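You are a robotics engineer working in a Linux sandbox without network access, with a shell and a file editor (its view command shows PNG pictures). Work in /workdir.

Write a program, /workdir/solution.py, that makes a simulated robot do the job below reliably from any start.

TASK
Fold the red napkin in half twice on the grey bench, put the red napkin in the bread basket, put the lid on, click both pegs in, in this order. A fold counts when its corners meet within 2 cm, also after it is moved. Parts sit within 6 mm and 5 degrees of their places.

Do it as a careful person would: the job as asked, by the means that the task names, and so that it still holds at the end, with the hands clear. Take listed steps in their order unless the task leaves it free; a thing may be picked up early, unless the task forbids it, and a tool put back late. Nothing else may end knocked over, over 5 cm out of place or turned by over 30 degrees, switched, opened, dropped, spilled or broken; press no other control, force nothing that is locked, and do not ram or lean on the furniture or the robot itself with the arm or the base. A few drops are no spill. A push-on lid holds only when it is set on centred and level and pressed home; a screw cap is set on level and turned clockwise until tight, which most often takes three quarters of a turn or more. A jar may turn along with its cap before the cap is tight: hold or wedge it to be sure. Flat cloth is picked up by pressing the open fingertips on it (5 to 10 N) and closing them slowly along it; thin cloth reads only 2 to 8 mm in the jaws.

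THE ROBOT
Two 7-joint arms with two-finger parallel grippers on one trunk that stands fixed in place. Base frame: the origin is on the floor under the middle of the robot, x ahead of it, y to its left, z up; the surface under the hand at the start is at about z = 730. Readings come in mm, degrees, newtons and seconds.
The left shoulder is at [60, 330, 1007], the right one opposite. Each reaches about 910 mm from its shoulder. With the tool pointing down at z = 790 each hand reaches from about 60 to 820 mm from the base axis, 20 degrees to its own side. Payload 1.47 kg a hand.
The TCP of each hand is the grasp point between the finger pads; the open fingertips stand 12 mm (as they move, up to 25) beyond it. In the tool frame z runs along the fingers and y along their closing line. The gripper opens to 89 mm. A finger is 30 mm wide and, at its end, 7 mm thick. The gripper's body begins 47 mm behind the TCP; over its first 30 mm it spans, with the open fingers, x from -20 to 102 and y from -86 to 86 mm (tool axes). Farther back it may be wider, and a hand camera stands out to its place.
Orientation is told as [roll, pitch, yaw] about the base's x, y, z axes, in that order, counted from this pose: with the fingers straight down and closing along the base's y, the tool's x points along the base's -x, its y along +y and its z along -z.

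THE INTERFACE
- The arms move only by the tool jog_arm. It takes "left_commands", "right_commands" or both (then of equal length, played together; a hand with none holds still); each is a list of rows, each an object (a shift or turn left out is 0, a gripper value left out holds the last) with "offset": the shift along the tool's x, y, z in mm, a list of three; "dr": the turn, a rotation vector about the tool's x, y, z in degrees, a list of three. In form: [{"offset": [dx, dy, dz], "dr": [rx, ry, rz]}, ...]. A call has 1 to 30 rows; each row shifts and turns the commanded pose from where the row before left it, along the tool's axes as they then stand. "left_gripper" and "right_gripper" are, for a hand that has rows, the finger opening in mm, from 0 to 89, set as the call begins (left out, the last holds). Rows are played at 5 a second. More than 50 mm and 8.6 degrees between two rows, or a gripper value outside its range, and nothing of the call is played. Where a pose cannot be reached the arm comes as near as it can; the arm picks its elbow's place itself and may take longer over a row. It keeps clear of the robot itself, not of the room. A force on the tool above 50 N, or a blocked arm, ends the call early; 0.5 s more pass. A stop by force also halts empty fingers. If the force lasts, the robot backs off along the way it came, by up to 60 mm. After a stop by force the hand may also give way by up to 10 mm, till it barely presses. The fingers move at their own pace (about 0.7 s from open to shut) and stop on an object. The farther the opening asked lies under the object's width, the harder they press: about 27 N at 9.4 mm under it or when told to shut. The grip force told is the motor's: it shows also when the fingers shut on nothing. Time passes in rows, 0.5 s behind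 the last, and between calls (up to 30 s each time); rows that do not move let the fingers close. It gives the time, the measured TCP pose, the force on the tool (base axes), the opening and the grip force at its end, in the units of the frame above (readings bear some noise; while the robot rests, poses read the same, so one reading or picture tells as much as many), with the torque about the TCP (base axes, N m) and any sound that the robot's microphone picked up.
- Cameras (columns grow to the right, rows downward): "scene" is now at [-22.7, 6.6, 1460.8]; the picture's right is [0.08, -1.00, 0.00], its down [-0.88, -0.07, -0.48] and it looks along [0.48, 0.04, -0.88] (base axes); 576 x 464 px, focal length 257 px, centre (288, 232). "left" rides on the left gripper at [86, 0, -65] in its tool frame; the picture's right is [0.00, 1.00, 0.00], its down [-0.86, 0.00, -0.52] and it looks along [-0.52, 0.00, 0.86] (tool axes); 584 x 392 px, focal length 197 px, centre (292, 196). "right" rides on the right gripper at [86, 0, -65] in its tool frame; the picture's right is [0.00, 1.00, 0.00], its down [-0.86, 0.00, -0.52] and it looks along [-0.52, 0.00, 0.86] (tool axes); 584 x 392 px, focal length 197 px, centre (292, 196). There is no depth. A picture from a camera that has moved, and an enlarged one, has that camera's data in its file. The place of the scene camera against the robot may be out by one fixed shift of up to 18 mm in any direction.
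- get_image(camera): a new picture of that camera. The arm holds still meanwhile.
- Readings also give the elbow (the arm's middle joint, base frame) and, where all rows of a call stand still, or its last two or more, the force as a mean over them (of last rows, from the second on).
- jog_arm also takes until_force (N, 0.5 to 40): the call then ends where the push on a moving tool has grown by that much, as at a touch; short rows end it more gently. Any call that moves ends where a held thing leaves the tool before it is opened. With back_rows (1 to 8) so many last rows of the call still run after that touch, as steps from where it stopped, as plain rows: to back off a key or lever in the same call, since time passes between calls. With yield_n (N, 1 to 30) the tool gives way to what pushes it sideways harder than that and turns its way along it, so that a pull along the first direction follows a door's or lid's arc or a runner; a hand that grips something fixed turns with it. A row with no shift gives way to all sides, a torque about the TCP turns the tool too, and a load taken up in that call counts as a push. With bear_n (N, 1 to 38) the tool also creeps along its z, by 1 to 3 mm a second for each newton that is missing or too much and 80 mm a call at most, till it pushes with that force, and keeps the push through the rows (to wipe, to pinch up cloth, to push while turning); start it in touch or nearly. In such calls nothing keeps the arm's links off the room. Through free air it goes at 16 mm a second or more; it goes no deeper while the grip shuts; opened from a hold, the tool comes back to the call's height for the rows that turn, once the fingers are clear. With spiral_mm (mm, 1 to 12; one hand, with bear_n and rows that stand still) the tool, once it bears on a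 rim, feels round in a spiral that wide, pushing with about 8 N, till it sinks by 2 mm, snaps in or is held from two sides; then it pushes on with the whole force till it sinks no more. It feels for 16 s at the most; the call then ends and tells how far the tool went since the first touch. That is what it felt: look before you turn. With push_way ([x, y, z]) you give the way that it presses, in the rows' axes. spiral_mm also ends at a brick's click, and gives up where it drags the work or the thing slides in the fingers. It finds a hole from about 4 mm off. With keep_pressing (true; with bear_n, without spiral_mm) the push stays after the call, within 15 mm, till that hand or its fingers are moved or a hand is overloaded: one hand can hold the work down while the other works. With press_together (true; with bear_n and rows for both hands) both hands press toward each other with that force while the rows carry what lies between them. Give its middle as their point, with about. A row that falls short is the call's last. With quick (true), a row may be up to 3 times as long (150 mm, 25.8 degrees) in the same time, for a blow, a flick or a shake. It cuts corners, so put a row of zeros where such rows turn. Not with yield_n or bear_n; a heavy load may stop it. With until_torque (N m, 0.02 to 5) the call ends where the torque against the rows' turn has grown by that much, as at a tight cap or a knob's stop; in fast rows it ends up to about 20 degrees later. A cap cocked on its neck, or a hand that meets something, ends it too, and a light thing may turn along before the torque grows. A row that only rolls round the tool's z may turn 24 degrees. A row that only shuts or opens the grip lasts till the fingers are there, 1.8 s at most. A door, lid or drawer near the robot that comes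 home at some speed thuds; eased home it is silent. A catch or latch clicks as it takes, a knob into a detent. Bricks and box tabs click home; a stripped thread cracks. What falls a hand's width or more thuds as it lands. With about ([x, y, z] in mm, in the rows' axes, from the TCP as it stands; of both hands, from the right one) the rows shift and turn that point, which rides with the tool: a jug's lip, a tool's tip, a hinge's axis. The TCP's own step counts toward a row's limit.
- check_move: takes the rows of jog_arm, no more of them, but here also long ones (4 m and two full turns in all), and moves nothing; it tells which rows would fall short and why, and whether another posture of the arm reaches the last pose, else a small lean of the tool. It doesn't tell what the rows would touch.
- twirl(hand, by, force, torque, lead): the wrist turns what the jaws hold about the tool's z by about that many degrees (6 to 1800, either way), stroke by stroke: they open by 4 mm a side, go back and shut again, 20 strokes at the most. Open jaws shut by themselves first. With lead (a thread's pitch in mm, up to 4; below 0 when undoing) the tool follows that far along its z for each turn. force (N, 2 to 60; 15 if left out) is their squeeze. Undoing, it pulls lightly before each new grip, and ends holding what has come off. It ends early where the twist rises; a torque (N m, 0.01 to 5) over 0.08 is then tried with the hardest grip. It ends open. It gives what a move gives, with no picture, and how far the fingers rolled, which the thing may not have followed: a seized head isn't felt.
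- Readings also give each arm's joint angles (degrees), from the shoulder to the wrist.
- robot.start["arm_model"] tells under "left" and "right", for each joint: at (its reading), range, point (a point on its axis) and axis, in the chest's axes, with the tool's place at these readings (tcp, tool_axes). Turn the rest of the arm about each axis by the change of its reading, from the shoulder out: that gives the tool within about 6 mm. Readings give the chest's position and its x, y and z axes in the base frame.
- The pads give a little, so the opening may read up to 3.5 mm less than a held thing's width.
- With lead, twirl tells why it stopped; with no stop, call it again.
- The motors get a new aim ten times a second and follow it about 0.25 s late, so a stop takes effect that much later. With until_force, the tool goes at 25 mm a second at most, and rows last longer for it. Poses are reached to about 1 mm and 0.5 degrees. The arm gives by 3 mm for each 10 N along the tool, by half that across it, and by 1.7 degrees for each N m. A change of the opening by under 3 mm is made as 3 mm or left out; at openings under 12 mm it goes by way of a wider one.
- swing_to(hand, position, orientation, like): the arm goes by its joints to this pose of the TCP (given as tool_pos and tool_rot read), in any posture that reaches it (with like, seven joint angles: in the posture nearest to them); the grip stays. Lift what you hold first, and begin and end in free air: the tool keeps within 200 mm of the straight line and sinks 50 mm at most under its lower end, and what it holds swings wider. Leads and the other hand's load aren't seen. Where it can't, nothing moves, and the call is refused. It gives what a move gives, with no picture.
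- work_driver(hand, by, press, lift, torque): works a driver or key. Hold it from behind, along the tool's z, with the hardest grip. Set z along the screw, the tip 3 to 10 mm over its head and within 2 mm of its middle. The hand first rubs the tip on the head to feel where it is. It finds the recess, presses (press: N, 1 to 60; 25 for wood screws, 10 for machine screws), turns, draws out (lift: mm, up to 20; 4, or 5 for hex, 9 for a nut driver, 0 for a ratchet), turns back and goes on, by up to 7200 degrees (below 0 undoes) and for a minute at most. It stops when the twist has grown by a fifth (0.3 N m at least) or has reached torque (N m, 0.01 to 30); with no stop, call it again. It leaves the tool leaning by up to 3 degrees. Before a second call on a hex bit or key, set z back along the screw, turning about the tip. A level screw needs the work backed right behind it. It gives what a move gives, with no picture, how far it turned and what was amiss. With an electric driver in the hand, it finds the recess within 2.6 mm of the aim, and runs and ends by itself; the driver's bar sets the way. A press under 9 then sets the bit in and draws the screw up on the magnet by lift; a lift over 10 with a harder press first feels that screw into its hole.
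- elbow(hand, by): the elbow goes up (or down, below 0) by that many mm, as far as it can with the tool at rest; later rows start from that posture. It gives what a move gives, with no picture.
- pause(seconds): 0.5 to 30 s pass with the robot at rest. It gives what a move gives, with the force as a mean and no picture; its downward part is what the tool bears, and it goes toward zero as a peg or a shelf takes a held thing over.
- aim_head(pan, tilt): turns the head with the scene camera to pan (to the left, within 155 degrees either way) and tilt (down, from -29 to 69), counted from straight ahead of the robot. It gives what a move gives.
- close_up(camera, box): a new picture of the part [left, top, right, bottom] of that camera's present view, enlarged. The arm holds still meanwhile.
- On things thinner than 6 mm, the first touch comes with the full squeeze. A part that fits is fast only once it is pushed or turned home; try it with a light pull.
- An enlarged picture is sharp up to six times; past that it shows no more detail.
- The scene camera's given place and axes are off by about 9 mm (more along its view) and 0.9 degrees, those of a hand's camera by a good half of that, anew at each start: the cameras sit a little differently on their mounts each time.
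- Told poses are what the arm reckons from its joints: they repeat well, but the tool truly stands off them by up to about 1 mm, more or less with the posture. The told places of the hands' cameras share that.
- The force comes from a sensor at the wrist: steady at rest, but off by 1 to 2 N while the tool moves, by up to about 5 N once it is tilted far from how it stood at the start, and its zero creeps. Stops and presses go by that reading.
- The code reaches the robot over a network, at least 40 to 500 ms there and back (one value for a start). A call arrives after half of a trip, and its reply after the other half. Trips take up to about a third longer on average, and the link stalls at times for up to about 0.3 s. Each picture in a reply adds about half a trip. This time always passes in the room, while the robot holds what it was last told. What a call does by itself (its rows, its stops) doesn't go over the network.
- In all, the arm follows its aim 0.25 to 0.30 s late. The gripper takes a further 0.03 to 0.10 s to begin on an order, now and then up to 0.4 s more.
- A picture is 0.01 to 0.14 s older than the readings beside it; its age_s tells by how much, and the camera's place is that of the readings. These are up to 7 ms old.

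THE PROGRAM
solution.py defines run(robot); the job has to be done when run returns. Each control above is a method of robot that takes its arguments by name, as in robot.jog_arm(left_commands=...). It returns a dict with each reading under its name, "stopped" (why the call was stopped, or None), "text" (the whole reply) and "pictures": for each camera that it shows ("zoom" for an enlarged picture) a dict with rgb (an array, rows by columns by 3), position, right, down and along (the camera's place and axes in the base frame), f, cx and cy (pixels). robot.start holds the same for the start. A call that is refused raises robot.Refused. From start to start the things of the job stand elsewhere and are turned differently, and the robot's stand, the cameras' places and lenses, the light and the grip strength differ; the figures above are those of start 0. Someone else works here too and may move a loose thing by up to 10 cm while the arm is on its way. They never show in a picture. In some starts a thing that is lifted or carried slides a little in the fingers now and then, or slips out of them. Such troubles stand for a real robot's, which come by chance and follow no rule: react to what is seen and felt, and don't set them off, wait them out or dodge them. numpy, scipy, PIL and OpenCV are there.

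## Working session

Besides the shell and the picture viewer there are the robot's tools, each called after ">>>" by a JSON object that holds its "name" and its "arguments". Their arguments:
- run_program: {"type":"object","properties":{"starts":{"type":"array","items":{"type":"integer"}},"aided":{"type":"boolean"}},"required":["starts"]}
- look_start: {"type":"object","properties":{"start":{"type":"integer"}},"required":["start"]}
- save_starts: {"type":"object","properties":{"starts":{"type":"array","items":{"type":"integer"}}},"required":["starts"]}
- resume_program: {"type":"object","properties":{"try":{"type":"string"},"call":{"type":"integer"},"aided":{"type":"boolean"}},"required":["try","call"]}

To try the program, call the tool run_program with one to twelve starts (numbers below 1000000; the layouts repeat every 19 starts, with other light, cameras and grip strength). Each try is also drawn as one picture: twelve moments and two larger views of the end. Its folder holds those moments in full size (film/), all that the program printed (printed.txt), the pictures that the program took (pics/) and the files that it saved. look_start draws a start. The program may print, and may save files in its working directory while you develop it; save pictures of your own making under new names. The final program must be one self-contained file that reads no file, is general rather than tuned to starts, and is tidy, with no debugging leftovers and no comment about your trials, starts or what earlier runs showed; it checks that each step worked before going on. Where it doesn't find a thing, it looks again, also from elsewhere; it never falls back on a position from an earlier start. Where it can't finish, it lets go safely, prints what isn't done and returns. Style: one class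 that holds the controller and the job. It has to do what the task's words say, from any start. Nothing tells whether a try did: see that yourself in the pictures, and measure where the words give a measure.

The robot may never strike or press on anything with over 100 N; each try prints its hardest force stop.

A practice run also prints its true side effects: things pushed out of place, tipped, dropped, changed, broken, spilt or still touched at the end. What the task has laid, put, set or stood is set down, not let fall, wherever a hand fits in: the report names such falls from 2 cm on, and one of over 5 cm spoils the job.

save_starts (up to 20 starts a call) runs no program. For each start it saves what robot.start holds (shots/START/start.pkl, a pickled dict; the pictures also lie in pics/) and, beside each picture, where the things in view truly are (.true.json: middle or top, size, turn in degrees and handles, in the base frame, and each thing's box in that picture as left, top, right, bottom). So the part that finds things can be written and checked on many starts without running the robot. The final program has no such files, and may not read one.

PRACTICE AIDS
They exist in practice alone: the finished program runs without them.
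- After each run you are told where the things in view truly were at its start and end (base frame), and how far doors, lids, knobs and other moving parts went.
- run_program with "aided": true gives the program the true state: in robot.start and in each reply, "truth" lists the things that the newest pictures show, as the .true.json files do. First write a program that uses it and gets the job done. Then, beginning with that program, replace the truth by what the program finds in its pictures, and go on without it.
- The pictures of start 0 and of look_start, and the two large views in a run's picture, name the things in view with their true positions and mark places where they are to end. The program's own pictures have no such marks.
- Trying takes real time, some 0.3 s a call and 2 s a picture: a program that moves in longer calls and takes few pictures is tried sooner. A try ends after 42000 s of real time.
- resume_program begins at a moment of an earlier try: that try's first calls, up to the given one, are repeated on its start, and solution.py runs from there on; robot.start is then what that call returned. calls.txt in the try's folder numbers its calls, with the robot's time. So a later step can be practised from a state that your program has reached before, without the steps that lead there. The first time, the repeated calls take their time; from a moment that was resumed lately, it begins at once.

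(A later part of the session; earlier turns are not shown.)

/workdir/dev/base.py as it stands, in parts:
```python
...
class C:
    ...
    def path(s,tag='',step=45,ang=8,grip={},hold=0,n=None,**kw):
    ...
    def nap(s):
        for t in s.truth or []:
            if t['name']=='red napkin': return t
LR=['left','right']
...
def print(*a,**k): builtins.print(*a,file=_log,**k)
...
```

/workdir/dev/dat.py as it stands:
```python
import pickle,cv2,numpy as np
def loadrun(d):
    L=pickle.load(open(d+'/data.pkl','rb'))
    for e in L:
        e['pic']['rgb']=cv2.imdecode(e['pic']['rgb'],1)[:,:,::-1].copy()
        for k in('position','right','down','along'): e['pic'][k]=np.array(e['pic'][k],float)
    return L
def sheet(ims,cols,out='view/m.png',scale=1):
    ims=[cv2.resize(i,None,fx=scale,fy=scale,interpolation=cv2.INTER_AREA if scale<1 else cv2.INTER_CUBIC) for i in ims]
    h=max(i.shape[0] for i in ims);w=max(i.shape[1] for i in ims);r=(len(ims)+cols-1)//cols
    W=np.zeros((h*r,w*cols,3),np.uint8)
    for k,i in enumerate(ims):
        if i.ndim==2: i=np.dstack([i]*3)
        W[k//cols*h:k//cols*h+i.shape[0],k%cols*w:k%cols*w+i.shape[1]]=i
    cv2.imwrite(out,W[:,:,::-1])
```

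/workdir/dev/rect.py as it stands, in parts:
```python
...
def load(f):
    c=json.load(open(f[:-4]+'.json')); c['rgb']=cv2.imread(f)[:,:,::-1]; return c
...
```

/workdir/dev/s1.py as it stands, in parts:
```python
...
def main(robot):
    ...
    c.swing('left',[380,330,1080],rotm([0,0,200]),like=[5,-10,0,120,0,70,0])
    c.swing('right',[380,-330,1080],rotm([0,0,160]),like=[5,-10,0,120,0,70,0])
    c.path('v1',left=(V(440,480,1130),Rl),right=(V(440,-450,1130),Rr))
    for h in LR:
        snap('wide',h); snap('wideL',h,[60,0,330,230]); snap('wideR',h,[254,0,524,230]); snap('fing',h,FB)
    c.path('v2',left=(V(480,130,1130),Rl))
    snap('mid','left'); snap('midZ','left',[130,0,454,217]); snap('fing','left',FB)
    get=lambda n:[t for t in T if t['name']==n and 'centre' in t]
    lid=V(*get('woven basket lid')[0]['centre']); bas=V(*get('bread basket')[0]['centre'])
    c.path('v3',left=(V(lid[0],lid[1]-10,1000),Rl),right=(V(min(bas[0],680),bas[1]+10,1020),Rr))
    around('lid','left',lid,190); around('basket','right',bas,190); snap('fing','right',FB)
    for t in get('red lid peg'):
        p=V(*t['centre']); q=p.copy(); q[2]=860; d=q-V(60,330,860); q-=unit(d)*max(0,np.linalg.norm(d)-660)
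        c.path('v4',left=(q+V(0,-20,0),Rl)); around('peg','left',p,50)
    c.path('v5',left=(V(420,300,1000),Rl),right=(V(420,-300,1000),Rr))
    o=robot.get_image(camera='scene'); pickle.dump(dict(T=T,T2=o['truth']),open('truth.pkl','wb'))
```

View /workdir/view/m.png

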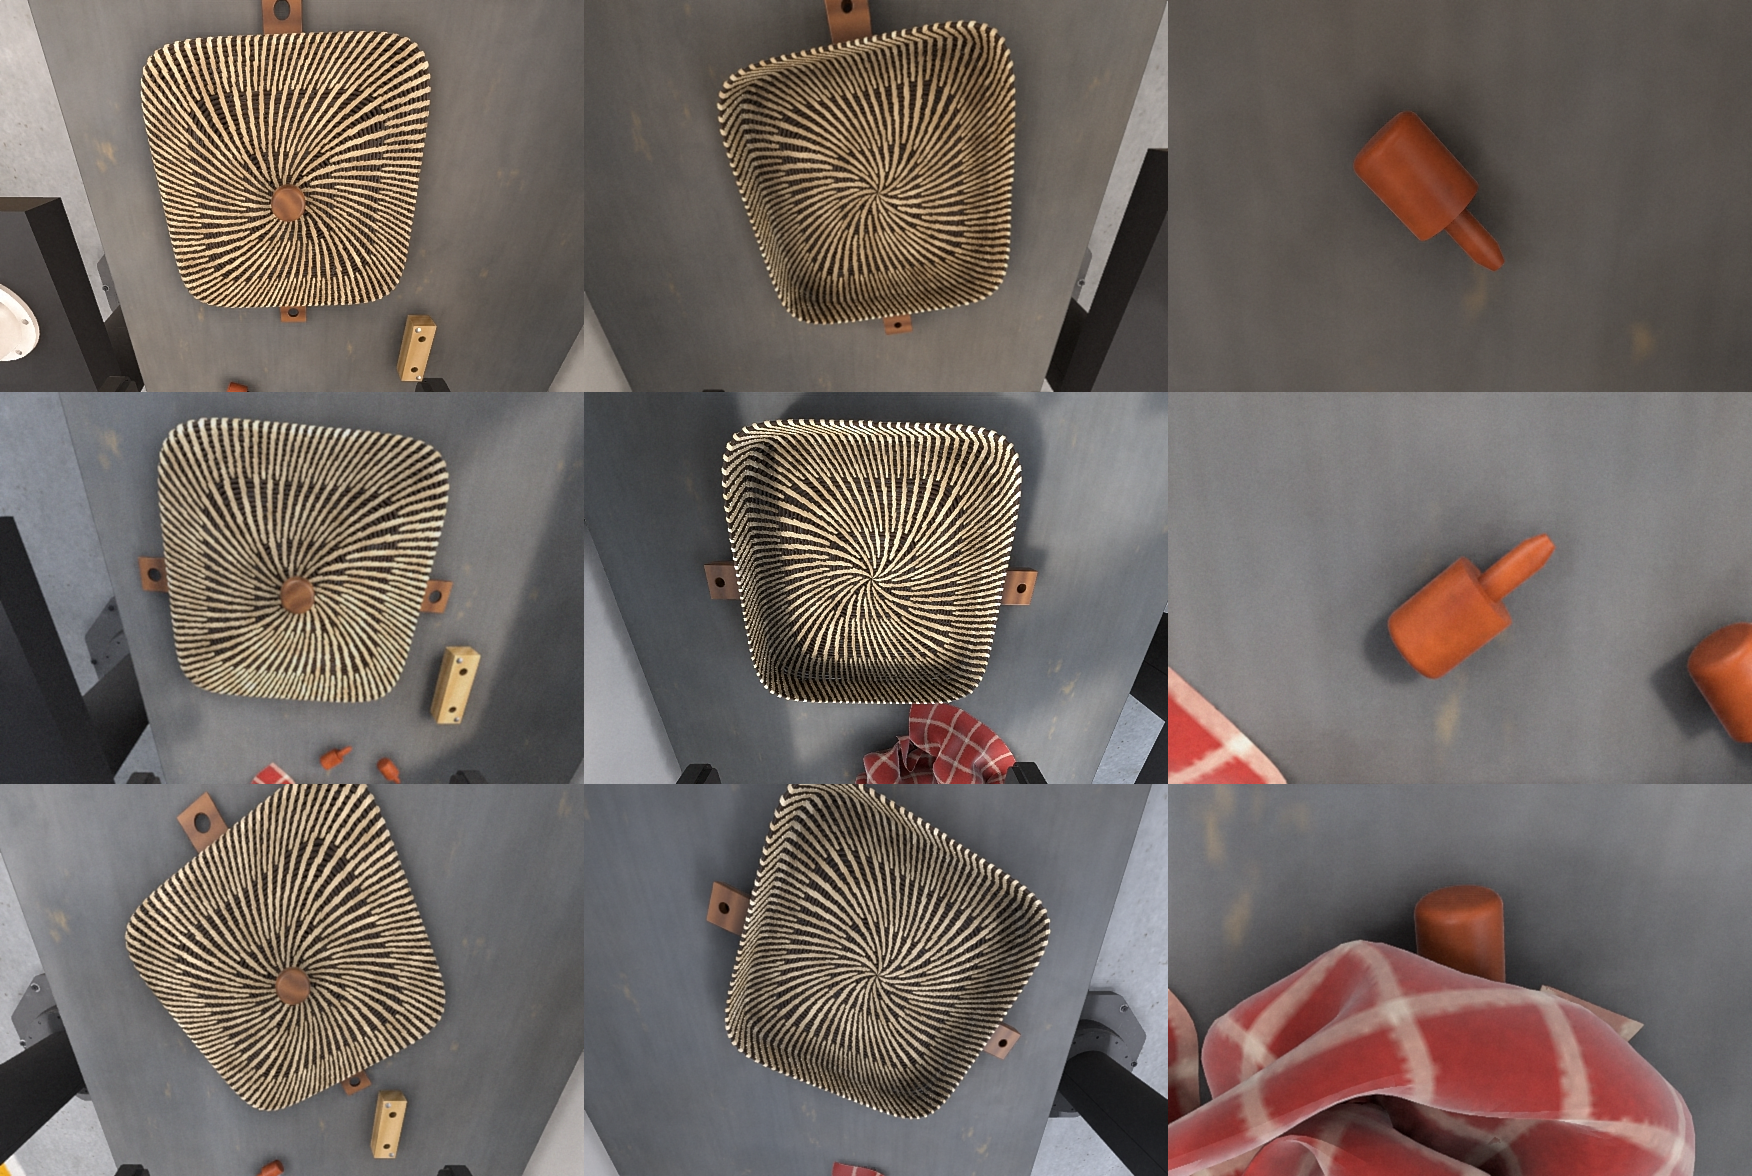

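```bash
cd /workdir; mkdir -p src; cat > src/a_geometry.py <<'E'
"""Fold the napkin twice, lay it in the bread basket, put the lid on and click both pegs in."""
from types import SimpleNamespace

import cv2
import numpy as np
from scipy import ndimage
from scipy.optimize import least_squares
from scipy.spatial.transform import Rotation

# The robot (mm). Hand poses are those of the tip of the closed fingers.
HANDS = ('left', 'right')
SIDE = {'left': 1, 'right': -1}
SHOULDER = {'left': np.array([60., 330, 1007]), 'right': np.array([60., -330, 1007])}
TIP = 25.
ARM_REACH, WRIST_BACK, WRIST_ASIDE = 634., 272., 76.
TOOL_DOWN = np.diag([-1., 1, -1])
CAMERA_PLACE = np.array([86.4, 0, -89.7])
CAMERA_AXES = np.array([[0, -.8562, -.5166], [1, 0, 0], [0, -.5166, .8562]])
CAMERA_TILT = 31.1
PAD_HALF, PAD_SHORT = 15., 13.
FREE_ROWS = 0.15
UP = np.array([0., 0, 1])

# The bench and the things on it (mm).
BENCH_Z, BENCH_DEPTH, BENCH_HALF = 730., 620., 650.
SILL_OUT, SILL_LOW, SILL_HIGH = 45., 895., 985.


# ---------------------------------------------------------------- geometry

def vec(*parts):
    return np.array(parts, float)


def norm(v):
    return float(np.linalg.norm(v))


def unit(v):
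    return np.asarray(v, float) / max(norm(v), 1e-9)


def at(p, height=0.):
    """The point that lies so high over the bench at p."""
    return vec(p[0], p[1], BENCH_Z + height)


def heading(degrees):
    return vec(np.cos(np.radians(degrees)), np.sin(np.radians(degrees)), 0)


def bearing(v):
    return float(np.degrees(np.arctan2(v[1], v[0])))


def across(v):
    return vec(-v[1], v[0], 0)


def wrap(degrees, period=360.):
    return (degrees + period / 2) % period - period / 2


def spin(degrees):
    """The matrix of a rotation vector given in degrees."""
    return Rotation.from_rotvec(np.radians(degrees)).as_matrix()


def tool_axes(yaw, lean=(0, 0, 0)):
    """Tool axes for a yaw and a lean; the lean is the way, in degrees, that the fingers point."""
    return spin(-across(lean)) @ spin(UP * yaw) @ TOOL_DOWN


def yaw_and_lean(axes):
    z = axes[:, 2]
    lean = unit(vec(z[0], z[1], 0)) * np.degrees(np.arccos(np.clip(-z[2], -1, 1)))
    return bearing(-(spin(across(lean)) @ axes)[:, 0]), lean


def tip_rise(opening):
    """How far the fingertips draw back as the jaws open."""
    return 55 * (1 - np.sqrt(1 - (max(opening / 2 - 8.5, 0) / 55) ** 2))


# ---------------------------------------------------------------- pictures

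def make_view(picture, mount=None):
    """A picture with its camera, corrected by the mount error (shift and turn, camera axes)."""
    axes = np.column_stack([picture[k] for k in ('right', 'down', 'along')]).astype(float)
    place = np.array(picture['position'], float)
    if mount is not None:
        place, axes = place + axes @ mount[:3], axes @ spin(mount[3:])
    return SimpleNamespace(rgb=np.asarray(picture['rgb']), place=place, axes=axes, f=picture['f'],
                           centre=vec(picture['cx'], picture['cy']))


def project(view, points):
    d = (np.asarray(points, float) - view.place) @ view.axes
    return view.centre + view.f * d[..., :2] / np.maximum(d[..., 2:], 1e-6)


def lift_to(view, point, height):
    """Where the sight line through a point meets the level so high over the bench."""
    ray = np.asarray(point, float) - view.place
    return view.place + ray * (BENCH_Z + height - view.place[2]) / ray[..., 2:]


def make_grid(centre, half, step):
    """A map of the bench: rows run along x, columns along y."""
    half = np.broadcast_to(half, 2)
    x, y = (centre[k] + np.arange(-half[k], half[k] + step / 2, step) for k in (0, 1))
    return SimpleNamespace(origin=vec(x[0], y[0]), step=step, shape=(len(x), len(y)),
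                           xy=np.stack(np.meshgrid(x, y, indexing='ij'), -1))


def cells(grid, points):
    """Row and column of points on a map."""
    return (np.asarray(points, float)[..., :2] - grid.origin) / grid.step


def sample(grid, image, points, order=1):
    return ndimage.map_coordinates(image, np.moveaxis(cells(grid, points), -1, 0), order=order, mode='nearest')


def top_view(view, grid, height=0.):
    """The picture laid on a level, and the part of that map that it shows clear of the fingers."""
    z = np.broadcast_to(BENCH_Z + np.asarray(height, float), grid.shape)
    uv = project(view, np.dstack([grid.xy, z]))
    rows, columns = view.rgb.shape[:2]
    seen = ((uv[..., 0] > 1) & (uv[..., 0] < columns - 1) & (uv[..., 1] > 1)
            & (uv[..., 1] < min(rows - 1, view.centre[1] + FREE_ROWS * view.f)))
    uv = np.clip(uv - .5, -9, 9999).astype(np.float32)
    return cv2.remap(view.rgb, uv[..., 0], uv[..., 1], cv2.INTER_LINEAR).astype(np.float32), seen


def disc(radius):
    size = 2 * max(int(round(radius)), 1) + 1
    return cv2.getStructuringElement(cv2.MORPH_ELLIPSE, (size, size))


def morph(mask, operation, radius):
    return cv2.morphologyEx(mask.astype(np.uint8), operation, disc(radius)) > 0


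def blobs(mask):
    """The connected parts of a mask, largest first."""
    labels, count = ndimage.label(mask)
    sizes = np.bincount(labels.ravel())[1:]
    return [labels == k + 1 for k in np.argsort(-sizes)[:min(count, 25)]]


def pad_edges(opening):
    """The far edge and the end of each finger pad, with a point on the pad (camera axes)."""
    edges = []
    for y in (-opening / 2, opening / 2):
        middle = (0, y, -PAD_SHORT - 20)
        edges.append([(-PAD_HALF, y, -PAD_SHORT - 5), (-PAD_HALF, y, -PAD_SHORT - 36), middle])
        edges.append([(4 - PAD_HALF, y, -PAD_SHORT), (PAD_HALF - 4, y, -PAD_SHORT), middle])
    return (np.array(edges) - CAMERA_PLACE) @ CAMERA_AXES


def trace_edge(grey, start, end, inside):
    """Points of the straight outline of a dark pad that runs near the line from start to end."""
    normal = across(unit(end - start))[:2]
    normal *= -np.sign(normal @ (inside - start))
    along, offsets = np.linspace(0, 1, 41), np.arange(-60, 60.1, .5)
    points = start + along[:, None, None] * (end - start) + offsets[None, :, None] * normal
    profile = ndimage.map_coordinates(grey, [points[..., 1] - .5, points[..., 0] - .5], order=1, mode='nearest')
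    slope = np.gradient(profile, axis=1)
    dark = np.roll(ndimage.maximum_filter1d(profile, 24, axis=1), 18, axis=1) < profile[:, :20].min(1, keepdims=True) + 15
    votes = np.clip(slope / (profile + 12), 0, .03) * dark
    best, track = -1, None
    for slant in range(-20, 21):
        shifts = np.round((along - .5) * slant).astype(int)
        score = ndimage.gaussian_filter(np.mean([np.roll(v, -s) for v, s in zip(votes, shifts)], 0), 1.)[16:-16]
        if score.max() > best:
            best, track = score.max(), 16 + score.argmax() + shifts
    found = []
    for row, guess in enumerate(track):
        k = guess - 4 + slope[row, guess - 4:guess + 5].argmax()
        before, peak, after = slope[row, k - 1:k + 2]
        if peak > max(.5, before, after):
            found.append(points[row, k] + normal * .25 * (before - after) / (before - 2 * peak + after))
    return np.reshape(found, (-1, 2))


def fit_mount(view, opening):
    """The error of a hand camera's mount from the open fingers in its picture, and the fit's miss in pixels."""
    def pixels(points, mount):
        d = (points - mount[:3]) @ spin(mount[3:])
        return view.centre + view.f * d[..., :2] / d[..., 2:]

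    def misses(mount):
        lines = pixels(edges, mount)
        parts = [(found - a) @ across(unit(b - a))[:2] for (a, b, _), found in zip(lines, traced)]
        return np.concatenate(parts + [mount[:3] * .07, mount[3:] * .7])

    edges = pad_edges(opening)
    grey = ndimage.gaussian_filter(view.rgb.mean(2), 1.)
    traced = [trace_edge(grey, *line) for line in pixels(edges, np.zeros(6))]
    if min(len(found) for found in traced) < 20:
        return np.zeros(6), np.inf
    fit = least_squares(misses, np.zeros(6), loss='soft_l1', f_scale=.3)
    return fit.x, float(np.percentile(abs(fit.fun[:-6]), 70))
E
cat > dev/t1.py <<'E'
import sys,pickle; sys.path.insert(0,'dev')
from dat import *
exec(open('src/a_geometry.py').read())
M={}
for s in range(20,32):
    L=loadrun(f'runs/026_start{s}')
    for h in HANDS:
        F=[fit_mount(make_view(e['pic']),e['opening']) for e in L if e['tag']=='fing' and e['hand']==h]
        print(s,h[0],' | '.join(f'{x.round(1)} {r:.2f}' if r<.3 else f'bad {r:.2f}' for x,r in F))
        M[s,h]=min(F,key=lambda a:a[1])[0]
pickle.dump(M,open('dev/mounts.pkl','wb')); print(np.mean(list(M.values()),0).round(2),np.std(list(M.values()),0).round(2))
E
python3 dev/t1.py
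```

```text
20 l bad inf | bad 1.92 | bad 2.21
20 r [ 0.3 -1.  -2.2 -0.2 -0.3 -0.4] 0.14 | bad 1.03 | [ 0.3 -0.9 -2.4 -0.1 -0.3 -0.4] 0.14
21 l [ 2.1 -3.5  1.2 -0.4  0.1  0.2] 0.17 | bad 1.49 | bad 0.45
21 r bad 0.45 | bad 1.61 | bad inf
22 l [-0.7 -1.3 13.8 -0.1 -0.1 -0.6] 0.19 | bad 1.81 | bad 0.34
22 r [-0.8 -0.4  4.1  0.1  0.2  0.3] 0.15 | [-0.8 -0.4  4.1  0.1  0.2  0.3] 0.14 | [-0.7 -0.6  4.1 -0.   0.2  0.3] 0.15
23 l bad inf | bad 0.65 | [-3.2  1.   2.4  0.4 -0.2  0.4] 0.15
23 r bad inf | bad inf | bad inf
24 l [-0.5 -0.1  6.9  0.1  0.2  0.5] 0.15 | bad 1.74 | bad 0.54
24 r [ 1.8  1.8  5.6 -0.4 -0.1 -0.4] 0.28 | bad 1.41 | [ 1.8  2.   5.7 -0.2  0.  -0.2] 0.19
25 l [-1.4 -1.  -0.   0.6 -0.1 -0.2] 0.14 | bad inf | [-1.3 -0.8 -0.1  0.8 -0.1 -0.1] 0.14
25 r [-2.9  1.5 12.5  0.1 -0.5 -0. ] 0.16 | [-3.   1.7 12.4  0.2 -0.5 -0. ] 0.14 | [-2.9  1.7 12.4  0.2 -0.5  0. ] 0.15
26 l [-0.5 -0.9  8.7 -0.4  0.4 -0.4] 0.15 | bad 1.98 | bad inf
26 r [ 2.4  1.7  5.1  0.2 -0.1  0.6] 0.20 | bad inf | [ 2.1  2.   5.   0.3 -0.   0.5] 0.15
27 l [-0.3  0.3  1.5  0.1  0.1 -0.2] 0.17 | bad 1.29 | [-0.3  0.1  1.6 -0.1  0.1 -0.2] 0.18
27 r bad 2.71 | bad 0.71 | bad 2.35
28 l bad inf | bad inf | [-1.5 -5.6 -2.2 -0.5 -0.1 -0. ] 0.17
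28 r bad 2.39 | bad 3.04 | bad 2.99
29 l [-0.7 -0.9 10.4 -0.7 -0.3  0.1] 0.14 | bad 2.06 | bad 0.59
29 r [-1.1 -1.1  1.3 -0.2  0.   0.8] 0.19 | bad 1.74 | [-0.9 -1.1  1.3 -0.1 -0.   0.8] 0.14
30 l bad 0.41 | bad 1.63 | bad 0.75
30 r [-3.9  0.9  0.1  0.4 -0.  -0.6] 0.19 | bad 1.88 | [-3.9  0.7  0.2  0.3 -0.  -0.6] 0.12
31 l [-2.5  2.   6.9  0.2  0.3 -0.3] 0.15 | bad 1.19 | [-2.7  2.1  6.6  0.2  0.3 -0.4] 0.18
31 r bad inf | bad inf | bad inf
[ 0.24  0.95  3.16  0.14 -0.25  0.13] [3.08 5.82 5.13 1.29 0.68 2.21]
```

```bash
cd /workdir; python3 - <<'E'
s=open('src/a_geometry.py').read()
s=s.replace("""    dark = np.roll(ndimage.maximum_filter1d(profile, 24, axis=1), 18, axis=1) < profile[:, :20].min(1, keepdims=True) + 15
    votes = np.clip(slope / (profile + 12), 0, .03) * dark
""","""    plain = np.roll(ndimage.maximum_filter1d(abs(slope), 24, axis=1), 22, axis=1) < 1.5
    votes = np.clip(slope / (profile + 12), 0, .03) * plain
""")
open('src/a_geometry.py','w').write(s)
E
python3 dev/t1.py
```

```text
20 l [ 5.  -0.  -1.4 -0.   0.1 -0.3] 0.15 | bad 1.94 | bad 1.77
20 r [ 0.3 -0.9 -2.3 -0.2 -0.2 -0.4] 0.14 | bad 1.05 | [ 0.3 -0.9 -2.4 -0.1 -0.3 -0.4] 0.14
21 l [ 1.8 -3.1  1.  -0.1  0.2  0.1] 0.14 | bad 1.26 | bad inf
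21 r [ 0.4 -4.1  5.7 -0.5 -0.2 -0.6] 0.18 | bad 2.06 | [ 0.2 -3.5  5.4 -0.1 -0.1 -0.6] 0.15
22 l [-0.6 -1.3 13.8 -0.1 -0.1 -0.6] 0.18 | [-0.5 -1.2 13.7 -0.  -0.2 -0.6] 0.16 | bad inf
22 r [-0.9 -0.4  4.1  0.1  0.2  0.3] 0.14 | [-0.8 -0.4  4.1  0.1  0.2  0.3] 0.14 | [-0.8 -0.5  4.1  0.   0.2  0.3] 0.14
23 l [-3.   0.7  2.5  0.2 -0.3  0.4] 0.19 | bad inf | [-3.2  0.9  2.4  0.3 -0.2  0.4] 0.14
23 r [ 4.4  4.6 -3.6 -0.2 -0.2  0.3] 0.22 | [ 4.3  5.1 -3.9  0.1 -0.2  0.3] 0.22 | [ 4.2  5.  -3.9  0.1 -0.1  0.3] 0.28
24 l [-0.6 -0.1  6.9  0.2  0.2  0.5] 0.15 | bad 1.74 | bad inf
24 r [ 1.8  1.8  5.6 -0.4 -0.1 -0.4] 0.28 | bad 1.41 | [ 1.8  2.   5.7 -0.2  0.  -0.2] 0.19
25 l [-1.3 -1.1 -0.   0.6 -0.1 -0.2] 0.14 | bad inf | [-1.3 -0.8 -0.1  0.7 -0.1 -0.1] 0.16
25 r [-2.9  1.5 12.5  0.1 -0.5 -0. ] 0.16 | [-3.   1.7 12.4  0.2 -0.5 -0. ] 0.14 | [-2.9  1.7 12.4  0.2 -0.5  0. ] 0.15
26 l [-0.5 -0.9  8.7 -0.4  0.4 -0.4] 0.15 | bad 2.12 | bad 0.75
26 r [ 2.4  1.7  5.1  0.2 -0.1  0.6] 0.20 | bad 1.56 | [ 2.1  2.   5.   0.3 -0.   0.5] 0.15
27 l [-0.3  0.3  1.5  0.1  0.1 -0.2] 0.17 | bad 1.29 | [-0.4  0.1  1.6 -0.1  0.2 -0.2] 0.18
27 r [-3.8 -3.9 -0.4 -0.6  0.2  0.3] 0.21 | bad 1.57 | [-4.2 -3.9 -0.4 -0.7  0.3  0.2] 0.14
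28 l [-1.2 -5.1 -2.5 -0.2 -0.3  0. ] 0.17 | [-0.6 -5.3 -2.3 -0.3 -0.5  0.2] 0.18 | [-1.  -5.1 -2.5 -0.2 -0.3  0.1] 0.15
28 r [ 2.2 -6.2 -5.4 -0.3  0.4 -0.3] 0.16 | bad 0.78 | [ 2.  -6.3 -5.5 -0.4  0.5 -0.3] 0.17
29 l [-0.7 -0.9 10.4 -0.7 -0.3  0.1] 0.14 | bad 2.02 | bad 0.41
29 r [-1.1 -1.1  1.3 -0.2  0.   0.8] 0.19 | bad 1.75 | [-1.  -1.   1.2 -0.1 -0.   0.8] 0.14
30 l [ 0.5 -3.3  5.6 -0.  -0.5 -0.4] 0.16 | bad 1.64 | bad inf
30 r [-3.8  0.8  0.1  0.3 -0.  -0.6] 0.20 | bad 1.90 | [-3.8  0.7  0.1  0.3 -0.1 -0.6] 0.12
31 l [-2.5  2.   6.9  0.2  0.3 -0.3] 0.15 | bad 1.23 | [-2.2  2.4  6.4  0.5  0.1 -0.3] 0.21
31 r [-0.3 -3.3  0.8  0.5  0.4  0.1] 0.18 | bad 1.59 | [ 0.4 -3.5  0.8  0.4  0.2  0.3] 0.26
[-0.23 -0.86  3.16 -0.02 -0.   -0.04] [2.25 2.5  4.92 0.31 0.27 0.36]
```

```bash
cd /workdir; cat > dev/t2.py <<'E'
import sys,pickle; sys.path.insert(0,'dev')
from dat import *
exec(open('src/a_geometry.py').read())
M=pickle.load(open('dev/mounts.pkl','rb'))
show=lambda im:np.clip(im[::-1,::-1],0,255).astype(np.uint8)
ims=[];P=np.full((500,1000,3),255,np.uint8)
for s in range(20,32):
    L=loadrun(f'runs/026_start{s}'); g=make_grid((580,0),(520,700),2.5)
    mos=np.zeros(g.shape+(3,),np.float32); best=np.full(g.shape,1e9)
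    for e in L:
        if e['tag'] in('wide','mid'):
            v=make_view(e['pic'],M[s,e['hand']]); im,ok=top_view(v,g); d=np.linalg.norm(g.xy-v.place[:2],axis=-1); d[~ok]=1e9
            k=d<best; mos[k]=im[k]; best[k]=d[k]
    ims.append(show(mos))
    T=pickle.load(open(f'runs/026_start{s}/truth.pkl','rb'))['T'] if s not in(22,25,26) else [e for e in L if e['tag']=='mid'][0]['truth']
    for e in L:
        if e['tag'] in('wideL','wideR','midZ','lid','basket','peg'):
            v=make_view(e['pic'],M[s,e['hand']])
            for t in T:
                if 'centre' not in t: continue
                c=np.array(t['centre'])
                if t['name']=='red lid peg': col=(0,128,255);pts=[c]
                elif t['name']=='red napkin': col=(0,0,255);pts=[c+vec(a,b,0) for a in range(-30,31,6) for b in range(-30,31,6)]
                elif 'lid' in t['name']: col=(0,100,0);pts=[at(c,54)]+[at(c+heading(t['yaw']+90)*k*151,5) for k in(-1,1)]
                else: col=(0,0,0); pts=[at(c+heading(t['yaw']+90)*k*150,35) for k in(-1,1)]
                for p in pts:
                    u,w=project(v,p)
                    if 3<u<580 and 3<w<min(388,v.centre[1]+.15*v.f):
                        q=v.rgb[int(w)-1:int(w)+2,int(u)-1:int(u)+2].reshape(-1,3).mean(0)
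                        gg=make_grid(c,200,10); im,ok=top_view(v,gg); px=im[ok]; sat=np.ptp(px,axis=1)/px.max(1); b=np.median(px[sat<.25],0); q=q/b*b.mean()
                        sat=(q[0]-q[2])/q.sum(); hue=(q[1]-q[2])/max(q[0]-q[2],1)
                        cv2.circle(P,(int(sat*1500)+50,int(400-hue*400)),2,col,-1)
for k in range(7): cv2.putText(P,f'{k/10}',(50+150*k,495),0,.4,(0,0,0)); cv2.putText(P,f'{k/5-.2:.1f}',(0,int(400-(k/5-.2)*400)),0,.4,(0,0,0))
cv2.imwrite('view/p.png',P)
sheet(ims,3)
E
python3 dev/t2.py
```

```text
(no output)
```

View /workdir/view/m.png

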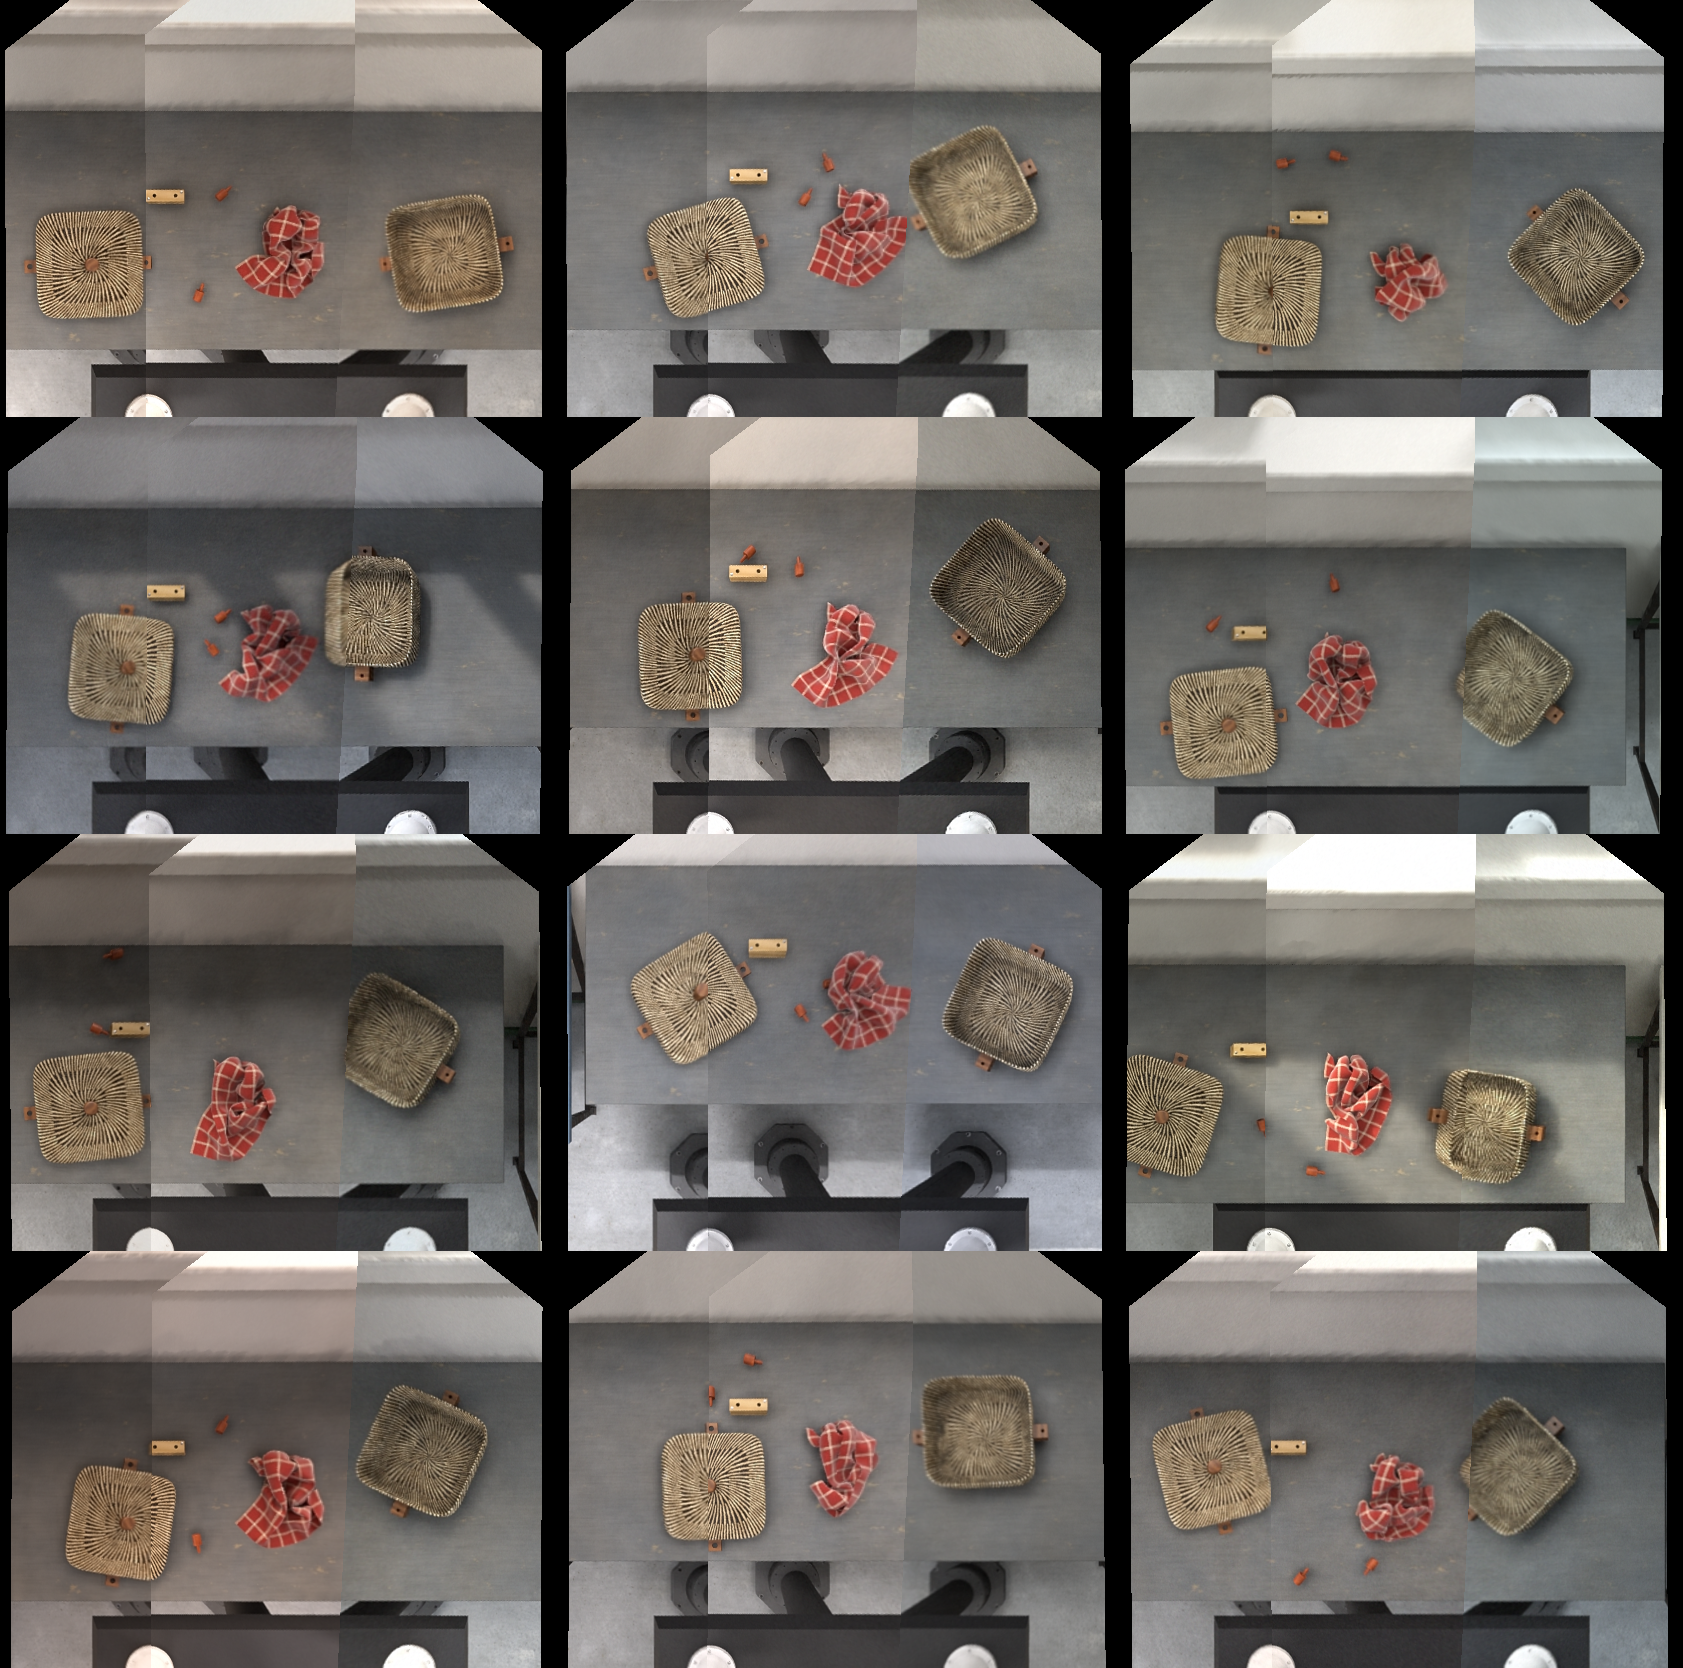

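View /workdir/view/p.png

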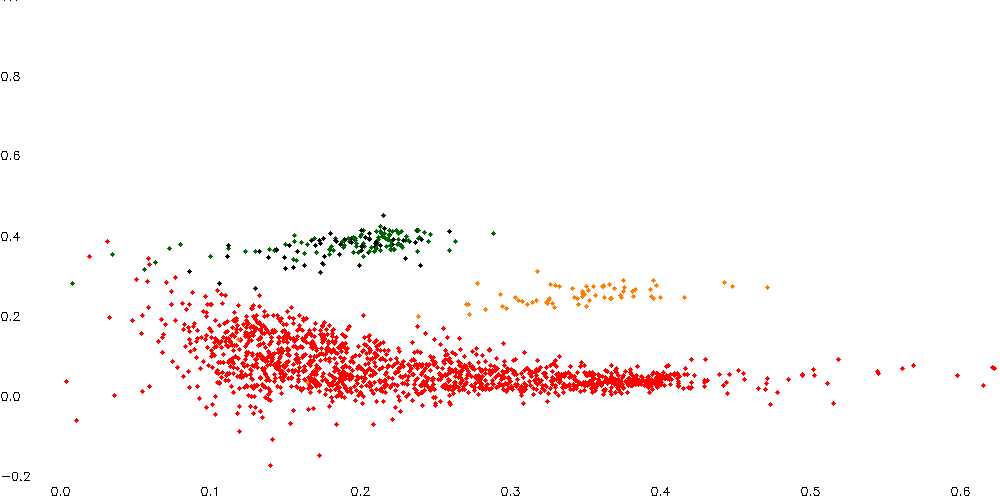

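```bash
cd /workdir; cat > dev/t3.py <<'E'
import sys,pickle; sys.path.insert(0,'dev')
from dat import *
exec(open('src/a_geometry.py').read())
M=pickle.load(open('dev/mounts.pkl','rb'))
show=lambda im:np.clip(im[::-1,::-1],0,255).astype(np.uint8)
ims=[]
for s in (23,24,28,29):
    L=loadrun(f'runs/026_start{s}')
    T=pickle.load(open(f'runs/026_start{s}/truth.pkl','rb'))['T']
    for name,tags,z in(('woven basket lid',('lid','wideL','wideR'),5),('bread basket',('basket','wideL','wideR'),35)):
        t=[t for t in T if t['name']==name and 'centre' in t][0]
        for k in(-1,1):
            p=at(vec(*t['centre'])+heading(t['yaw']+90)*k*141); n=0
            for e in sorted(L,key=lambda e:e['tag']):
                if e['tag'] in tags:
                    v=make_view(e['pic'],M[s,e['hand']]); g=make_grid(p,30,.3); im,ok=top_view(v,g,z)
                    if ok[100,100] and n<2 and norm(v.place[:2]-p[:2])<400:
                        im=show(im).copy(); cv2.drawMarker(im,(100,100),(0,255,0),0,8); d=v.place-p
                        cv2.putText(im,f'{s} {e["tag"]} {d.round()}',(0,12),0,.4,(0,255,255)); ims.append(im); n+=1
            ims+=[np.zeros((201,201,3),np.uint8)]*(2-n)
sheet(ims,8)
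E
python3 dev/t3.py
```

```text
(no output)
```

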